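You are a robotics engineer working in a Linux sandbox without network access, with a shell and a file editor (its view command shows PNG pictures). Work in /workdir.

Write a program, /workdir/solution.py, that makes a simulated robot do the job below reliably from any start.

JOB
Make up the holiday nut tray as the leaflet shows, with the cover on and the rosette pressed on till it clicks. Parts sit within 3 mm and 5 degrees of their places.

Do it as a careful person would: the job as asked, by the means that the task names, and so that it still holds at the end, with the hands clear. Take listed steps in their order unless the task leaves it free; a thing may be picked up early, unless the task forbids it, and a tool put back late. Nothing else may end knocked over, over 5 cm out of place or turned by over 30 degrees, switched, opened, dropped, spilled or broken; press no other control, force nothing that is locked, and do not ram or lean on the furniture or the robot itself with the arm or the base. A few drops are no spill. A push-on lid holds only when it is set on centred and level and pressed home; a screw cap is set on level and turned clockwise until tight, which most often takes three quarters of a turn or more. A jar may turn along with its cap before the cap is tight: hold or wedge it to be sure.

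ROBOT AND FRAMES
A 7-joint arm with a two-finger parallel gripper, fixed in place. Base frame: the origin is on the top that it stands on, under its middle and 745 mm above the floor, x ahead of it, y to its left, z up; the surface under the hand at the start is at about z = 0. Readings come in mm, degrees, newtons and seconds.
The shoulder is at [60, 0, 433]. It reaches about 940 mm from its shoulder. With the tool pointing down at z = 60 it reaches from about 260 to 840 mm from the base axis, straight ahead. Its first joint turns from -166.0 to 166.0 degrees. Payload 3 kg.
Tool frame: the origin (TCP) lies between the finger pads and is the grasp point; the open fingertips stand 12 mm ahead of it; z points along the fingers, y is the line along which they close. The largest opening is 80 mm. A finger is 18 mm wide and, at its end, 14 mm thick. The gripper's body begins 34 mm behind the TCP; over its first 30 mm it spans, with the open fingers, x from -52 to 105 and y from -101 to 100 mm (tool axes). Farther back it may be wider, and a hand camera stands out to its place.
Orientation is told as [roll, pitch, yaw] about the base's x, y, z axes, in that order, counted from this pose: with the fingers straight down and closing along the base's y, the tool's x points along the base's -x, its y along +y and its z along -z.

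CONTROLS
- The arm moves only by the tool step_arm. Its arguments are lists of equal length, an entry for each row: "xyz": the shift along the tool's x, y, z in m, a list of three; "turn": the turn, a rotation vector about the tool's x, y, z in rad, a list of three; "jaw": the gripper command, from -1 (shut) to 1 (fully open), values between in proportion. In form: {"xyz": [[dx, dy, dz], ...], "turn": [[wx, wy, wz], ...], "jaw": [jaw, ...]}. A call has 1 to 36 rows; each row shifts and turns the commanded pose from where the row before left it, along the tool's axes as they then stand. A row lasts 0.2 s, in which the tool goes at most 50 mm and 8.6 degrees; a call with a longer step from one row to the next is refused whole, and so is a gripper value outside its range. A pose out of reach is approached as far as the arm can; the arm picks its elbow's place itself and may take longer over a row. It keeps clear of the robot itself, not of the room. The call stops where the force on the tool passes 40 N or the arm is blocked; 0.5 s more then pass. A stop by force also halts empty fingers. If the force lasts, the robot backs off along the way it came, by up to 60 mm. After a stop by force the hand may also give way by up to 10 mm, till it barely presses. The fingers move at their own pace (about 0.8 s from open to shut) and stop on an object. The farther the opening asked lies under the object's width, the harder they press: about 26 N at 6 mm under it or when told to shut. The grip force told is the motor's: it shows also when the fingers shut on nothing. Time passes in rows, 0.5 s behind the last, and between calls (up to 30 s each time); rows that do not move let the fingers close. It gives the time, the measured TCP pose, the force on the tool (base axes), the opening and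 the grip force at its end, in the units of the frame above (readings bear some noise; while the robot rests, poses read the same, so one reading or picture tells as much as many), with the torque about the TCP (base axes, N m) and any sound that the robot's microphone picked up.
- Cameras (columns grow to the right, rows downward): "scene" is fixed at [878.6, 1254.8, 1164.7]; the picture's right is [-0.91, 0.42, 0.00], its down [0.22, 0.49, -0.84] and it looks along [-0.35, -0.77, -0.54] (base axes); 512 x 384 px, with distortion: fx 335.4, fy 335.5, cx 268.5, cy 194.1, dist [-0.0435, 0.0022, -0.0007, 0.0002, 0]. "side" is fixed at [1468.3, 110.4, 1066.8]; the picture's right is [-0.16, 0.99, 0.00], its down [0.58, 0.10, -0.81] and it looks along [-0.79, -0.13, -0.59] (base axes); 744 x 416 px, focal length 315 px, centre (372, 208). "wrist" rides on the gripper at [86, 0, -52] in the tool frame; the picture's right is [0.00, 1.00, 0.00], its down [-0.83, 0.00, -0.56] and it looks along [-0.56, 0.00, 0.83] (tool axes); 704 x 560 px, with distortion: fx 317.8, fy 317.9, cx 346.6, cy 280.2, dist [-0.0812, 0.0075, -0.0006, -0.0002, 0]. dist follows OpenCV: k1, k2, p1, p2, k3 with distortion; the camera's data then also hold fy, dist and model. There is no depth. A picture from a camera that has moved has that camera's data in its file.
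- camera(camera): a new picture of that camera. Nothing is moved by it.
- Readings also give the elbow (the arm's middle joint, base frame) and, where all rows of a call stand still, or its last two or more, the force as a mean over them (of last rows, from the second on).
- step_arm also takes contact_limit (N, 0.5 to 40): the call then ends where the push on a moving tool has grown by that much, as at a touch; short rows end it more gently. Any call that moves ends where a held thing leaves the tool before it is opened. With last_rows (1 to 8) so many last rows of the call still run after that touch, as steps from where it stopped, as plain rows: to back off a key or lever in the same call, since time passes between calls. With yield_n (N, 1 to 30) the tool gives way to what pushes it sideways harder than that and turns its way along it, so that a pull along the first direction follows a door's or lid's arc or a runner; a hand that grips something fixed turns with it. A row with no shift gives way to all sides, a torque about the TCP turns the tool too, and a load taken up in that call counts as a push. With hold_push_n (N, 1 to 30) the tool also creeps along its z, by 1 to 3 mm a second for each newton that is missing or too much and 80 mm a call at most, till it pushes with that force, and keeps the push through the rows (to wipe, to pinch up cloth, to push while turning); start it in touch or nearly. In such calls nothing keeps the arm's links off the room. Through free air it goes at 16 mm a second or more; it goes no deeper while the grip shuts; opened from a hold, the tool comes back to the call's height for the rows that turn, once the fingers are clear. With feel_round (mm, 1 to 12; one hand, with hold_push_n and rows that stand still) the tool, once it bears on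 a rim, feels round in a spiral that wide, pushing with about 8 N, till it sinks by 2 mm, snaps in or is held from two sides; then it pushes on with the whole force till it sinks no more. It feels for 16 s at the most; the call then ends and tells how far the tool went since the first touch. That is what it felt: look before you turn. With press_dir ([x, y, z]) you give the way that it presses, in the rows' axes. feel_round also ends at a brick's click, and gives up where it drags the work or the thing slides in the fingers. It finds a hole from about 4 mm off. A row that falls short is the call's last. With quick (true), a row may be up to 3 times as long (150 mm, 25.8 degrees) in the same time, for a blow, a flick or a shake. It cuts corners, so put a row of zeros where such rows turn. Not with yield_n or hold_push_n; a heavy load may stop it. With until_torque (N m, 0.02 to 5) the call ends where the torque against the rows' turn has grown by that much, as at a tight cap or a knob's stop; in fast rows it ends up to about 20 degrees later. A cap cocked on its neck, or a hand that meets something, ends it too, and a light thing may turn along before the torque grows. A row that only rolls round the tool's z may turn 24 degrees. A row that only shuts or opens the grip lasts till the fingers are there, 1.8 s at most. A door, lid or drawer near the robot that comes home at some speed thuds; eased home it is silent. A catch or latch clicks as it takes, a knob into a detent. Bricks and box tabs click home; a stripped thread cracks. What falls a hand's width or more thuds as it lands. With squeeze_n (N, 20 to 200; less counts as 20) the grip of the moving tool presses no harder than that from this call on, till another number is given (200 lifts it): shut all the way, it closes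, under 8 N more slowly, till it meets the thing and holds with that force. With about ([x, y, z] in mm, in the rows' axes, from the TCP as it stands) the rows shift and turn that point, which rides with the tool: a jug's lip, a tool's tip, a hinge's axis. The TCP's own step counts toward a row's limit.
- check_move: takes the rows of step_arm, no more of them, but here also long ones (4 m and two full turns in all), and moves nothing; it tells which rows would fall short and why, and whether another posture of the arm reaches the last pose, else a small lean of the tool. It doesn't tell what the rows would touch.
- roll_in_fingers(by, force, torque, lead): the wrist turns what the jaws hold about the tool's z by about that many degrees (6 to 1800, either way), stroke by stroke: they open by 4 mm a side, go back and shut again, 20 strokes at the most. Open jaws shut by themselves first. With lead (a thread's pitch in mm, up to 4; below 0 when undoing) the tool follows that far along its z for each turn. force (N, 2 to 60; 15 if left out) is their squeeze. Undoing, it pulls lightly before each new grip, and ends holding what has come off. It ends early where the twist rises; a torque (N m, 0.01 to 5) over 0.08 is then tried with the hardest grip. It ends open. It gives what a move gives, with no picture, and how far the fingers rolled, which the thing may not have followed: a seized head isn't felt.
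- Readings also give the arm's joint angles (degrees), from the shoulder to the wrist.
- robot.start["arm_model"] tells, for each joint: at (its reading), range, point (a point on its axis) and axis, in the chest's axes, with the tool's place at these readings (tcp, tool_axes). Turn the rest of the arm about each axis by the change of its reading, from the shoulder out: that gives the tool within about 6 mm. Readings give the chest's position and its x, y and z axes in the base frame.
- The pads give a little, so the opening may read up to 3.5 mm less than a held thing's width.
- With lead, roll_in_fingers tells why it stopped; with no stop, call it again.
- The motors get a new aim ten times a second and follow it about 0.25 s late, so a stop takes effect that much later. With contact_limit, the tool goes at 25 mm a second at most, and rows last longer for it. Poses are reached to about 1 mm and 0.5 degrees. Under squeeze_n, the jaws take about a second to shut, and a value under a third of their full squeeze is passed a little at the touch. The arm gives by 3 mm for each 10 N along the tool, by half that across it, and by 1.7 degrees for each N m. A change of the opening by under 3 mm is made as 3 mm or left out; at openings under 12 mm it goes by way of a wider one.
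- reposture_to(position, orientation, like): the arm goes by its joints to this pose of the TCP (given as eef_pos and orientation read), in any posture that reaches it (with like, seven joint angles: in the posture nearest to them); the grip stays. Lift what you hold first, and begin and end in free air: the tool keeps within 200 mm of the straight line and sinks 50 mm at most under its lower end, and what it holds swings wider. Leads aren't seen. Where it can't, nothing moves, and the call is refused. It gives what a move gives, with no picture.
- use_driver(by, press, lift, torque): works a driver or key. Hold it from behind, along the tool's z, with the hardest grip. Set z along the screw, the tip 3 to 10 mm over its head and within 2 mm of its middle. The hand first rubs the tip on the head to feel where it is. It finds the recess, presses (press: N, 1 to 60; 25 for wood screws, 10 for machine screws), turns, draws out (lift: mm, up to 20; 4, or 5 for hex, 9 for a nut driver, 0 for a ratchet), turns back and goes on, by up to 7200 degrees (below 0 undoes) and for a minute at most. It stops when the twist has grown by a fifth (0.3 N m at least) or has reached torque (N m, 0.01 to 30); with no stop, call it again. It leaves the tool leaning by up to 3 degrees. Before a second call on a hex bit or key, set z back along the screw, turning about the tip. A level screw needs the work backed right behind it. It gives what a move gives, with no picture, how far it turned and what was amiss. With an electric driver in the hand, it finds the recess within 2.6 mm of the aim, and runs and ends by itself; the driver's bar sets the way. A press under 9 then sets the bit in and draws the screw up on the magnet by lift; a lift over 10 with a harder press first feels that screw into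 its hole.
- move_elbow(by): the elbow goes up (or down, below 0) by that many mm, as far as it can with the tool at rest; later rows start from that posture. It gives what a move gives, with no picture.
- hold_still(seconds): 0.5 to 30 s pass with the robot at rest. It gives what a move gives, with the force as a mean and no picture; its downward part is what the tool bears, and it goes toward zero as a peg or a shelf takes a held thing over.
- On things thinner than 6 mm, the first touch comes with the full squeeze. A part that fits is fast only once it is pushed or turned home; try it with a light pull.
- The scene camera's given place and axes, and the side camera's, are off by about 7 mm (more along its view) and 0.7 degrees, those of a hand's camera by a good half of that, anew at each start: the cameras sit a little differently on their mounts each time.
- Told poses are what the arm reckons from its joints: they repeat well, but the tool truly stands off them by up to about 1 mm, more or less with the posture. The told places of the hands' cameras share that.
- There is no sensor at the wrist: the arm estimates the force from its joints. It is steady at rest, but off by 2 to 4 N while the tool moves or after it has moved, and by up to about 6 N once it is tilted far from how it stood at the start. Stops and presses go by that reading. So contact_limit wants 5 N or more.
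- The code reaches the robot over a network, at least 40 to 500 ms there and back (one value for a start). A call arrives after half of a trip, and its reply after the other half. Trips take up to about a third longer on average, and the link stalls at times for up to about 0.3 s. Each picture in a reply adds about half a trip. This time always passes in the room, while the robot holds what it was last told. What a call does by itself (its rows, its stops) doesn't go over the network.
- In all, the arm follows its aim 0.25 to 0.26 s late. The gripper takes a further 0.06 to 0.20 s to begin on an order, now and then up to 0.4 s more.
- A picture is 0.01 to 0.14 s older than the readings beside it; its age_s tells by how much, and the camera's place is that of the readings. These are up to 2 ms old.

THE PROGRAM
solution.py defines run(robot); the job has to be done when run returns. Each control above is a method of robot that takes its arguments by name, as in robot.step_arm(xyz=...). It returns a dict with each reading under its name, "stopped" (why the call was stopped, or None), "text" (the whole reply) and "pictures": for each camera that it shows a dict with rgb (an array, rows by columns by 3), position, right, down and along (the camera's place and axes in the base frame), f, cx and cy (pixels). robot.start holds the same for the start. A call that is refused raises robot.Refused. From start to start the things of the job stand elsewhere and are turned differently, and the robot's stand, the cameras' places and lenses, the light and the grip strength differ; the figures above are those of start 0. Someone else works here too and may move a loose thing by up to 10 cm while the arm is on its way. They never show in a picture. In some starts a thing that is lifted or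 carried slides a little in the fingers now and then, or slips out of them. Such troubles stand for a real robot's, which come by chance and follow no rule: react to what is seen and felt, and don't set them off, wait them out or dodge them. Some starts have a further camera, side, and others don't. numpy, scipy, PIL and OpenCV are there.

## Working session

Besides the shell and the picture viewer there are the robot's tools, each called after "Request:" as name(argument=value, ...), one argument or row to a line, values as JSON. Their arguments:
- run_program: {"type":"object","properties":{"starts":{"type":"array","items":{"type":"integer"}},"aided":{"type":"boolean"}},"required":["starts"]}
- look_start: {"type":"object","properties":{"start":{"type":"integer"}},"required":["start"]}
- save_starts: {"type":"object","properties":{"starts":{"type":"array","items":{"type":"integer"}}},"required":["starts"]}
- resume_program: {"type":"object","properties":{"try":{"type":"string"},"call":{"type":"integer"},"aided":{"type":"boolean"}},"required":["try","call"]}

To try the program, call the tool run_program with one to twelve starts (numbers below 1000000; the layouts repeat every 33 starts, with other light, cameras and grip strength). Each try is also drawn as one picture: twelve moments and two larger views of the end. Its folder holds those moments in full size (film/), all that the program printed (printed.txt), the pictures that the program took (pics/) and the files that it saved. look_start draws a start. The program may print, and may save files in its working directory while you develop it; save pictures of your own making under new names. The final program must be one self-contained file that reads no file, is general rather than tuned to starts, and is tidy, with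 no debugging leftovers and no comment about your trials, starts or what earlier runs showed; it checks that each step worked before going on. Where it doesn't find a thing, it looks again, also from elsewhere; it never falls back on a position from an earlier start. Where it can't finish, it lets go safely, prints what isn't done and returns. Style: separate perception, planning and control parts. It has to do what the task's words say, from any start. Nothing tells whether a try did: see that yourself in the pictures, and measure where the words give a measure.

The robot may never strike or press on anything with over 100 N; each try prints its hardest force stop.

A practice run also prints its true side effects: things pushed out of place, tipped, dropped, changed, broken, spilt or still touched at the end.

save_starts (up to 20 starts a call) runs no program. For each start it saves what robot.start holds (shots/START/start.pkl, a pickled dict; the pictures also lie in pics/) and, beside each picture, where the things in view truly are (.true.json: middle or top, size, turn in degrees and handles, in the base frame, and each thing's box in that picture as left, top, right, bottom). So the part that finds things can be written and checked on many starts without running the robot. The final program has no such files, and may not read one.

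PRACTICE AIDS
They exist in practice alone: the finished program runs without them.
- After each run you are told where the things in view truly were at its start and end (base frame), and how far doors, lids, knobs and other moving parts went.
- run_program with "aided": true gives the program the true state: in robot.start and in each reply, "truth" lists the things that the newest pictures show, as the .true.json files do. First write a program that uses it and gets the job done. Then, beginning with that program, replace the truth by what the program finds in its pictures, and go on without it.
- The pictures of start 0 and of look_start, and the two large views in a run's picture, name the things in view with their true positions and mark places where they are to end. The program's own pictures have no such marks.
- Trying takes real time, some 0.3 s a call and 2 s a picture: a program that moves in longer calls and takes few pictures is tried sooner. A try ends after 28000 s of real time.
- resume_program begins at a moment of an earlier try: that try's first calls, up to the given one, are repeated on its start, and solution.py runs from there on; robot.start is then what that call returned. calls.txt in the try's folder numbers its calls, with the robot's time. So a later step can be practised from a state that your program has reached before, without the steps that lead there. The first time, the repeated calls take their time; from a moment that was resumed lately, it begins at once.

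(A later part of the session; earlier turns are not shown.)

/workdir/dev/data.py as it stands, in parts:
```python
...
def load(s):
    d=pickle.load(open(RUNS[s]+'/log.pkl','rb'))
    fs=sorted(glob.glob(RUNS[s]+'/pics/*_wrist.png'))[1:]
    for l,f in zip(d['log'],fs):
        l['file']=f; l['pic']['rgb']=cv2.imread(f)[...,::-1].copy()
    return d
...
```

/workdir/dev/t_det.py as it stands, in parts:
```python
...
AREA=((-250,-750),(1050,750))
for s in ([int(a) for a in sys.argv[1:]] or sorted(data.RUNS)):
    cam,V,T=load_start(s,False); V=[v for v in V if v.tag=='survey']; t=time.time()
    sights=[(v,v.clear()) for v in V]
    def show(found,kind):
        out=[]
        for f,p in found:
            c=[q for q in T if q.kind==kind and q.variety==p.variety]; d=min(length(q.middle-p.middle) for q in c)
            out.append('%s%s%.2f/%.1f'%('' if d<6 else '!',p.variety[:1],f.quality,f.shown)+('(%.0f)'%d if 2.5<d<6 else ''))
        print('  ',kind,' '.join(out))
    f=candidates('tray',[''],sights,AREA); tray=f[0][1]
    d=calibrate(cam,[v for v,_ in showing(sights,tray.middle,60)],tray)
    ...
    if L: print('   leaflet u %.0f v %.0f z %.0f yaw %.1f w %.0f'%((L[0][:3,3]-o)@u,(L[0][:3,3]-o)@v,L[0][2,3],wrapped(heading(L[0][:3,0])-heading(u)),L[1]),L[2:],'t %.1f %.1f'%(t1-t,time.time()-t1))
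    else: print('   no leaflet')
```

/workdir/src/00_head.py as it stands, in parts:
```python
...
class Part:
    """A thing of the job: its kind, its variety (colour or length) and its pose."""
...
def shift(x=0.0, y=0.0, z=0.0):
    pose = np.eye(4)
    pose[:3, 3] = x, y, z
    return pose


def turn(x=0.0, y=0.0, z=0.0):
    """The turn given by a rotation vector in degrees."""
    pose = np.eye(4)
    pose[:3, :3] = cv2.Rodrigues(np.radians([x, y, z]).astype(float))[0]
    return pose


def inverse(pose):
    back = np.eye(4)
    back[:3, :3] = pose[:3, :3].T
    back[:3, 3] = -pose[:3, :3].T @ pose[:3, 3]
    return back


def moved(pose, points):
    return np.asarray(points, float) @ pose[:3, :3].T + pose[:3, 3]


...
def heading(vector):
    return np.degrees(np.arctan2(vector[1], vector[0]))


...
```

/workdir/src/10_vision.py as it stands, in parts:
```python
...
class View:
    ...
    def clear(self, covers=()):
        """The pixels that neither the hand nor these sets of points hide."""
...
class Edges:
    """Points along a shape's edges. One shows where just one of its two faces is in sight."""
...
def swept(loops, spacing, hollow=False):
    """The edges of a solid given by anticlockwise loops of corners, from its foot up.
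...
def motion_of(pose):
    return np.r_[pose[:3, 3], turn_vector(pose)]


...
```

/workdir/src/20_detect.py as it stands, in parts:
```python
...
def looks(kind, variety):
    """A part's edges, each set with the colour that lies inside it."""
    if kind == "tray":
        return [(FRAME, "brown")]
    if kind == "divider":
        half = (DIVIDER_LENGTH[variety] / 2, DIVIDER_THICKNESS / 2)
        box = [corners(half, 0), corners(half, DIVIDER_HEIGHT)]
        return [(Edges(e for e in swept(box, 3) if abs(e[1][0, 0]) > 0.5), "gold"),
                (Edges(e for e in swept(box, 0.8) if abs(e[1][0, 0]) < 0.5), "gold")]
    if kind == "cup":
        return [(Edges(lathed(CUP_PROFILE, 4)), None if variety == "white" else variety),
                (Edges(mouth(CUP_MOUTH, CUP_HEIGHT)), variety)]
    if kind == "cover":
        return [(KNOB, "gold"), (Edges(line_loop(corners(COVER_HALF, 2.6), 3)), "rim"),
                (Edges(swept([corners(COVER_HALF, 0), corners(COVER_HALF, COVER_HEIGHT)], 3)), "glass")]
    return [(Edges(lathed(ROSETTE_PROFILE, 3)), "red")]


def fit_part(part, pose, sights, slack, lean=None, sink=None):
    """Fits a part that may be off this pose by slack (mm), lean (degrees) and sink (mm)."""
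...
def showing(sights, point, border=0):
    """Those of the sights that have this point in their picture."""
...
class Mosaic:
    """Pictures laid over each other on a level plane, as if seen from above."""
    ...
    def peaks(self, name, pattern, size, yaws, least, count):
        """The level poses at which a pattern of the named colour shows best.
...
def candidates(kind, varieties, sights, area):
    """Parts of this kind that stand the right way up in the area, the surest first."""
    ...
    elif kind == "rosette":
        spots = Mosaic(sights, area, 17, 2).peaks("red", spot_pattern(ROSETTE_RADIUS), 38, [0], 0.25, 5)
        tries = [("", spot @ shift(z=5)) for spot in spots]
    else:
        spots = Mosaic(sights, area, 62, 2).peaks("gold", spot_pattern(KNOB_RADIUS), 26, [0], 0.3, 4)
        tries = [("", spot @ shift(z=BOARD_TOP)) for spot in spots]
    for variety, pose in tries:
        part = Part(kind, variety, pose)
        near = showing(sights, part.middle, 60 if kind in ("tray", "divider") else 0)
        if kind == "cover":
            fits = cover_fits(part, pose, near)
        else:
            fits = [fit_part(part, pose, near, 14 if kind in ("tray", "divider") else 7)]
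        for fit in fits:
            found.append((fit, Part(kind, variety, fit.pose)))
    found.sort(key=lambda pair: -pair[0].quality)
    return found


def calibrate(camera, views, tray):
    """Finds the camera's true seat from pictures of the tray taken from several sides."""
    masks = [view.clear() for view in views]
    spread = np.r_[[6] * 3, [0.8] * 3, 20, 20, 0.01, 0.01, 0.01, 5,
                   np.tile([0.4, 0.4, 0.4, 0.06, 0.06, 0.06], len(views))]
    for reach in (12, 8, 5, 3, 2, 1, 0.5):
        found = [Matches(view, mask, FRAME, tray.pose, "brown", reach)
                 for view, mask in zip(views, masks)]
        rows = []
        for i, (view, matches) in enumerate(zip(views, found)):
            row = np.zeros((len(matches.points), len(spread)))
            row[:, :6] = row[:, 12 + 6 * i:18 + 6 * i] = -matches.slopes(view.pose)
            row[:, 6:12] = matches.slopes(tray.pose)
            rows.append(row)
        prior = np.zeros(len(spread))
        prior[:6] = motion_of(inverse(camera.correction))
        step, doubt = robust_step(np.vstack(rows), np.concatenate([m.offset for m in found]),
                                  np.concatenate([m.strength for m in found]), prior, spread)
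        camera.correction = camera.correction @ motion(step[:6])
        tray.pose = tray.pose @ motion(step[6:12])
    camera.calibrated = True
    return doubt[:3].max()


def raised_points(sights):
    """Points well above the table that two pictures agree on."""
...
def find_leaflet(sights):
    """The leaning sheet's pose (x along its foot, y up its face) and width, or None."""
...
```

```bash
cd /workdir && python3 - <<'EOF'
s=open('src/20_detect.py').read()
s=s.replace('''    if kind == "tray":
        spots = Mosaic(sights, area, 26, 4).peaks("brown", frame_pattern, 180, range(0, 180, 4), 0.15, 3)
        tries = [("", spot @ turn(z=quarter)) for spot in spots for quarter in (0, 90)]
    elif kind == "divider":''','''    if kind == "divider":''')
s=s.replace('60 if kind in ("tray", "divider") else 0','60 if kind == "divider" else 0').replace('14 if kind in ("tray", "divider") else 7','10 if kind == "divider" else 7')
s=s.replace('''def calibrate(''','''def find_tray(sights, area):
    """The tray's pose, or None. Each picture is fitted alone: the camera's seat may be off."""
    tray, best, best_support = Part("tray", "", np.eye(4)), None, 0.45
    for spot in Mosaic(sights, area, 26, 4).peaks("brown", frame_pattern, 180, range(0, 180, 4), 0.15, 3):
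        for pose in (spot, spot @ turn(z=90)):
            fits = [fit_part(tray, pose, [sight], 14, sink=0.3 if sight[0].camera.calibrated else 8)
                    for sight in showing(sights, pose[:3, 3], 80)]
            supports = [fit.shown * fit.quality ** 2 for fit in fits]
            if sum(supports) > best_support:
                best, best_support = fits[np.argmax(supports)].pose, sum(supports)
    return None if best is None else shift(*best[:2, 3]) @ turn(z=heading(best[:3, 0]))


def calibrate(''')
s=s.replace('''                (Edges(e for e in swept(box, 0.8) if abs(e[1][0, 0]) < 0.5), "gold")]''','''                *((Edges(e for e in swept(box, 0.8) if side * e[0][:, 0].mean() > 1), "gold")
                  for side in (1, -1))]''')
open('src/20_detect.py','w').write(s)
s=open('dev/t_det.py').read()
s=s.replace("V=[v for v in V if v.tag=='survey']; t","A=V; V=[v for v in V if v.tag=='survey']; t")
i=s.index("    f=candidates('tray'"); j=s.index("    sights=[(v,v.clear()) for v in V]\n    for kind")
s=s[:i]+'''    tray=Part('tray','',find_tray(sights,AREA)); t0=[q for q in T if q.kind=='tray'][0]; e0=motion_of(inverse(t0.pose)@tray.pose)[[0,1,5]]
    L0=find_leaflet(sights)
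    d=calibrate(cam,[v for v,_ in showing(sights,tray.middle,60)]+[v for v in A if v.tag=='tray'],tray)
    print(s,'doubt %.1f'%d,motion_of(inverse(pickle.load(open('dev/cal.pkl','rb'))[s])@cam.correction)[:3],'tray',e0,motion_of(inverse(t0.pose)@tray.pose)[[0,1,5]])
'''+s[j:]
s=s.replace("        out=[]\n        for f,p in found:","        out=[]\n        for f,p in found:\n            if f.quality<0.4: continue")
s=s.replace("    else: print('   no leaflet')","""    P=moved(inverse(L[0]),raised_points(sights)); P=P[abs(P[:,2])<15]; print('     lean',np.degrees(np.polyfit(P[:,1],P[:,2],1)[0]).round(1),'uncal',motion_of(inverse(L[0])@L0[0])[[0,2,4]] if L0 else None)""")
open('dev/t_det.py','w').write(s)
EOF
python3 dev/t_det.py
```

```text
0 doubt 0.4 [ 0.04 -0.05 -0.05] tray [  0.37   1.29 179.48] [  0.15   0.44 179.53]
   divider l0.73/4.6 l0.72/4.6(3) !s0.62/4.6 s0.60/2.5(4) s0.60/2.6 !s0.58/4.6
   cup r0.88/3.8 w0.84/4.0 g0.80/4.0 r0.80/3.4 w0.79/4.0 b0.78/4.0 g0.77/3.5 b0.73/4.4 !w0.71/4.0 p0.65/3.0 !w0.64/4.4
   rosette 0.96/2.0 !0.65/4.5 !0.59/4.0
   cover 0.71/1.9
   leaflet u 187 v 169 z -0 yaw -1.0 w 487 (120, 133) t 7.3 1.1
     lean -0.2 uncal [4.34 5.47 0.43]
1 doubt 0.5 [-0.01 -0.38 -0.  ] tray [ -9.62   3.31 179.67] [ -0.98   0.2  179.83]
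   divider l0.68/4.6 l0.68/4.6 !s0.52/4.7 !s0.52/1.9 !s0.50/4.7 s0.43/2.8(5)
   cup r0.92/4.0 r0.89/4.2 b0.82/5.0 !w0.81/2.1 g0.77/4.0 g0.77/4.0 w0.76/4.0 w0.74/4.3 b0.70/2.0 !w0.69/4.0 !w0.69/4.0 p0.66/3.2 !w0.54/1.9
   rosette 0.98/2.0 !0.59/4.0 !0.53/4.6
   cover 0.41/0.9(3)
   leaflet u 126 v 160 z -0 yaw 1.5 w 462 (126, 150) t 7.9 1.0
     lean 0.1 uncal [ 79.44 -13.89   0.43]
2 doubt 0.8 [-0.11  0.23  0.07] tray [ -0.9    2.06 179.6 ] [ -1.34  -0.09 179.65]
   divider l0.76/2.3 !s0.73/2.1 l0.73/1.9 s0.57/3.5 !s0.54/2.3 s0.48/3.5(3) !l0.45/3.5
   cup w0.89/1.9 w0.85/4.5 r0.84/2.8 r0.81/1.2 g0.81/4.0 g0.79/2.9 b0.72/1.9 b0.72/2.5 p0.69/4.0 !w0.62/1.9 !w0.48/1.9
   rosette 0.98/2.0 !0.45/1.4
   cover 0.57/3.3
   leaflet u 275 v 162 z -0 yaw 3.0 w 456 (168, 190) t 8.2 1.5
     lean 0.2 uncal [ 2.59  0.94 -0.43]
4 doubt 0.5 [ 0.03  0.07 -0.02] tray [ -2.85   5.75 179.73] [  1.2   0.5 179.9]
   divider s0.69/3.2 s0.68/2.9 l0.67/4.2(3) l0.57/4.0(3) !s0.54/4.3 !s0.44/4.3 !l0.40/3.5
   cup b0.83/4.2 r0.80/4.9 w0.80/4.0 w0.74/4.0 p0.70/4.0 g0.70/3.9(3) !w0.69/4.2 g0.69/3.5 b0.69/4.0 r0.69/4.0
   rosette 0.95/2.0 !0.57/4.6 !0.42/5.0
   cover 0.69/1.8
   leaflet u 171 v 170 z -0 yaw 1.0 w 461 (160, 184) t 5.5 0.8
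     lean -0.2 uncal [ 6.18 -7.06  0.  ]
7 doubt 0.5 [-0.48  0.22 -0.  ] tray [  2.32  -2.85 179.41] [ -0.56  -0.92 179.64]
   divider l0.75/2.3 l0.74/2.1 !s0.66/2.3 s0.54/3.6 !s0.48/2.1 s0.44/3.2(3)
   cup w0.88/1.9 w0.83/5.0 g0.83/4.2 r0.81/2.3 r0.78/1.9 b0.74/2.8 b0.70/2.6 g0.68/2.9 p0.64/4.0 !w0.55/2.8 !w0.54/1.9 !w0.44/2.3
   rosette 0.98/2.0 !0.48/2.0
   cover 0.60/3.4
   leaflet u 173 v 170 z -0 yaw 0.0 w 465 (217, 230) t 6.7 1.1
     lean 0.1 uncal [ 1.56 -6.4   0.  ]
9 doubt 0.4 [ 0.06 -0.1  -0.02] tray [   7.47   -3.89 -179.51] [   1.4     0.6  -179.62]
   divider l0.70/4.6(3) l0.69/4.6 s0.61/2.2 s0.55/2.6(3) !s0.53/4.6 !s0.53/4.6
   cup r0.91/4.0(3) b0.82/4.1(3) r0.81/3.8(3) g0.81/4.0 w0.80/4.0 g0.77/3.5(3) !w0.73/2.8 w0.73/4.0 b0.71/2.8 p0.62/3.8(3)
   rosette 0.97/1.5 !0.62/4.0 !0.54/4.0
   cover 0.71/1.7
   leaflet u 152 v 161 z -0 yaw 0.0 w 494 (82, 101) t 6.7 0.7
     lean -0.1 uncal [55.99  6.71 -1.3 ]
14 doubt 0.6 [-0.03  0.08  0.01] tray [ -3.94   1.44 179.21] [ -0.22   1.29 179.62]
   divider l0.71/2.7(3) l0.70/2.6 s0.66/2.5(3) s0.66/2.5(3) s0.64/2.5(3) s0.64/2.5(3) !s0.63/2.7 !s0.51/2.7
   cup r0.86/5.0 r0.86/3.6 w0.82/2.5 b0.79/2.8 g0.79/3.7 w0.78/3.0 b0.75/2.7 g0.70/3.9 p0.66/2.9 !w0.59/0.9 !w0.48/4.1
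   rosette 0.95/1.0(3) !0.50/4.0 !0.49/5.0
   cover 0.60/1.7
   leaflet u 117 v 169 z -0 yaw -1.5 w 471 (146, 170) t 5.6 1.0
     lean 0.1 uncal [-10.57   4.11   0.87]
17 doubt 0.4 [ 0.08  0.12 -0.02] tray [   3.96   -0.03 -179.7 ] [   0.58    0.51 -179.7 ]
   divider s0.85/3.0 l0.84/4.5 s0.81/2.9 l0.80/4.2(4) !s0.68/4.5 !s0.60/4.3 !l0.53/3.3 !l0.48/3.2
   cup r0.89/4.0 w0.82/4.9 g0.79/3.4 w0.78/4.0 b0.76/4.8 r0.74/3.3 g0.74/4.0 b0.74/4.0 p0.71/4.0 !w0.64/4.0
   rosette 0.87/2.0 !0.68/4.6 !0.60/3.8
   cover 0.73/1.8
   leaflet u 217 v 153 z -0 yaw -2.5 w 453 (114, 140) t 5.4 1.0
     lean -0.2 uncal [3.99 2.19 0.87]
19 doubt 0.6 [0.12 0.14 0.05] tray [   7.23   -8.25 -179.91] [  -0.08   -0.4  -179.99]
   divider s0.66/2.1(4) s0.65/2.1(4) l0.63/2.6(4) !s0.62/2.6 s0.62/2.0(3) s0.62/2.0(3) s0.62/2.0(3) l0.57/2.7(4) !s0.54/3.0 !l0.46/2.5 !l0.42/1.9
   cup r0.83/3.4 g0.83/3.9 w0.81/1.9 r0.80/2.9 g0.77/4.9 w0.74/3.3 b0.72/4.9 p0.69/3.6 b0.69/2.7 !w0.44/1.0
   rosette 0.73/1.0 !0.52/3.0 !0.46/3.8
   cover 0.59/1.7
   leaflet u 222 v 157 z -0 yaw 3.5 w 464 (158, 175) t 5.4 0.8
     lean -0.1 uncal [-8.12 10.43  0.87]
24 doubt 0.4 [ 0.04  0.06 -0.01] tray [   6.53    1.83 -179.71] [  0.12  -0.44 180.  ]
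   divider l0.76/4.6 l0.75/4.6 s0.64/2.4 !s0.62/4.6 !s0.53/4.6 s0.53/2.6
   cup r0.88/4.1 r0.83/4.0 w0.82/4.0 g0.81/3.6 w0.81/4.0 b0.78/4.4 g0.77/4.0 b0.69/3.5 p0.69/3.5 !w0.41/1.0
   rosette 0.69/1.1 !0.64/3.9 !0.61/4.9
   cover 0.65/1.5
   leaflet u 222 v 156 z -0 yaw 1.0 w 478 (131, 151) t 5.6 0.9
     lean -0.2 uncal [ 3.96  0.64 -0.87]
25 doubt 3.6 [0.52 1.84 1.32] tray [  -0.7     1.13 -179.56] [   0.13   -0.29 -179.72]
   divider s0.72/2.8 s0.70/2.7(3) l0.63/2.6 l0.62/2.9 !s0.53/3.0 !l0.45/2.7 !l0.43/3.2
   cup w0.92/1.9 w0.82/2.9 g0.81/3.9 r0.81/3.0 b0.74/2.3 b0.74/2.4 r0.72/3.4 p0.67/3.0(3) g0.65/2.9(4) !w0.51/1.6 !w0.40/2.4
   rosette 0.97/1.9 !0.52/3.0 !0.50/4.0
   cover 0.61/3.0
   leaflet u 114 v 154 z -0 yaw -0.5 w 454 (151, 159) t 5.8 0.8
     lean -0.4 uncal [0.62 2.8  0.43]
29 doubt 0.5 [ 0.01 -0.03 -0.  ] tray [ 3.68 -1.29 -0.07] [-0.65 -1.08 -0.16]
   divider s0.67/2.8 s0.66/2.8 l0.64/4.3 l0.56/4.3 !s0.51/4.3
   cup r0.90/4.5 r0.85/4.0 w0.82/3.9 b0.79/4.2 g0.74/3.9 w0.73/4.9 g0.73/3.2 b0.68/4.0 p0.65/4.0 !w0.47/1.8
   rosette 0.96/2.0 !0.58/5.0 !0.54/3.8
   cover 0.67/1.8
   leaflet u 171 v 159 z -0 yaw 0.5 w 444 (118, 140) t 5.4 0.7
     lean -0.0 uncal [15.65 -0.49 -0.87]
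31 doubt 0.5 [ 0.06 -0.06 -0.03] tray [-0.94  6.88  0.11] [ 0.09  0.9  -0.25]
   divider l0.72/4.5 s0.66/2.7 s0.66/2.6 l0.63/4.2 !s0.57/4.2 !s0.55/4.5 !l0.43/2.6 !l0.42/2.7
   cup r0.87/4.2 r0.86/4.0 b0.81/4.3 !w0.78/4.0 w0.74/4.0 g0.73/3.6 w0.73/5.0 b0.73/4.0 g0.71/3.7 !w0.69/4.3 p0.66/4.0
   rosette 0.95/2.0 !0.60/4.5 !0.57/4.0
   cover 0.63/1.0
   leaflet u 225 v 153 z -0 yaw 2.5 w 461 (142, 159) t 5.7 0.8
     lean -0.2 uncal [-17.63  -2.41   0.  ]
```

```bash
cd /workdir && python3 - <<'EOF'
import pickle,cv2,numpy as np
st=pickle.load(open('shots/0/start.pkl','rb'))
m=st['arm_model']; print(m if not isinstance(m,dict) else '\n'.join(f'{k}: {v}' for k,v in m.items()))
print([k for k in st])
P='runs/006_start6/pics/'
ims=[cv2.convertScaleAbs(cv2.imread(P+f+'_wrist.png')[:,290:410],alpha=1.5) for f in ('013','015','018','039','044','065','067','069','090','094')]
cv2.imwrite('pics/m1.png',cv2.resize(np.hstack(ims),None,fx=1.3,fy=1.3,interpolation=cv2.INTER_CUBIC))
EOF
sed -n 1,12p runs/006_start6/calls.txt | cut -c1-200
```

```text
at: [14.69, 2.93, 0.07, 138.74, -0.09, 38.31, 14.85]
range: [[-164.0, 164.0], [-99.0, 99.0], [-164.0, 164.0], [6.0, 174.0], [-164.0, 164.0], [-33.0, 179.0], [-209.0, 119.0]]
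point: [[60.0, 0.0, 0.0], [60.0, 0.0, 0.0], [75.6, 4.1, 315.6], [155.3, 25.1, 311.4], [448.2, 102.2, 61.4], [448.2, 102.2, 61.4], [533.3, 124.7, -45.6]]
axis: [[0.0, 0.0, 1.0], [-0.2536, 0.9673, 0.0], [0.0494, 0.0129, 0.9987], [-0.2547, 0.967, 0.0001], [0.5998, 0.158, -0.7844], [-0.2559, 0.9667, -0.0009], [0.0007, -0.0008, -1.0]]
slides: [False, False, False, False, False, False, False]
tcp: [533.4, 124.6, -145.6]
tool_axes: [[-1.0, 0.0004, -0.0007], [0.0004, 1.0, -0.0008], [0.0007, -0.0008, -1.0]]
['stopped', 'text', 'time', 'eef_pos', 'orientation', 'contact_force', 'ft_torque', 'finger_gap', 'finger_force', 'joint angles', 'elbow', 'chest position', 'chest axes', 'pictures', 'arm_model']
1 3.2 s step_arm
2 3.3 s camera
3 6.5 s step_arm
4 6.6 s camera
5 7.8 s step_arm
6 7.9 s camera
7 10.9 s step_arm
8 11.0 s camera
9 12.4 s step_arm
10 12.5 s camera
11 13.6 s step_arm
12 13.7 s camera
```

View /workdir/pics/m1.png

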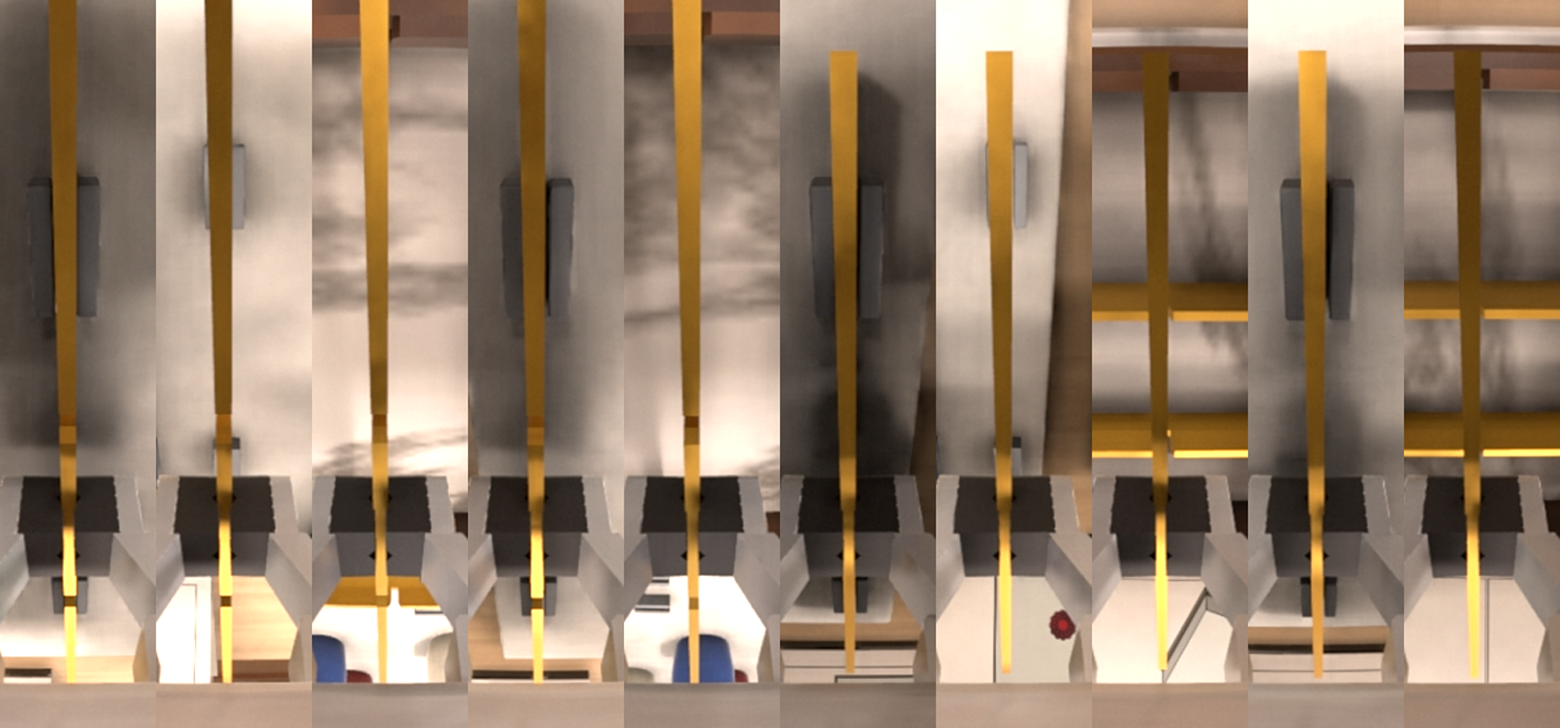

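```bash
cd /workdir; ls; ls dev src runs; wc -l src/*.py dev/*.py
```

```text
dev
lay.py
pics
runs
shots
solution.py
src
start0
dev:
ba.py
build.py
cal.pkl
cam.py
cams0.pkl
col.pkl
collect.py
colstat.py
data.py
dims.py
env.py
lib0.py
mont.py
orth.py
t_cal.py
t_cov.py
t_det.py
t_maps.py
t_ros.py
t_ros2.py
t_shapes.py
t_shapes2.py
t_traydims.py

runs:
003_start2
004_start0
005_start0
006_start6
007_start1
007_start19
008_start0
008_start14
008_start17
008_start19
008_start2
008_start24
008_start25
008_start29
008_start31
008_start4
008_start7
008_start9

src:
00_head.py
10_vision.py
20_detect.py
30_planning.py
40_control.py
  167 src/00_head.py
  310 src/10_vision.py
  240 src/20_detect.py
  182 src/30_planning.py
   68 src/40_control.py
   38 dev/ba.py
    5 dev/build.py
   23 dev/cam.py
   70 dev/collect.py
   38 dev/colstat.py
   11 dev/data.py
   25 dev/dims.py
   42 dev/env.py
   44 dev/lib0.py
   13 dev/mont.py
   16 dev/orth.py
   15 dev/t_cal.py
   21 dev/t_cov.py
   23 dev/t_det.py
    7 dev/t_maps.py
   10 dev/t_ros.py
   29 dev/t_ros2.py
   21 dev/t_shapes.py
   28 dev/t_shapes2.py
   22 dev/t_traydims.py
 1468 total
```

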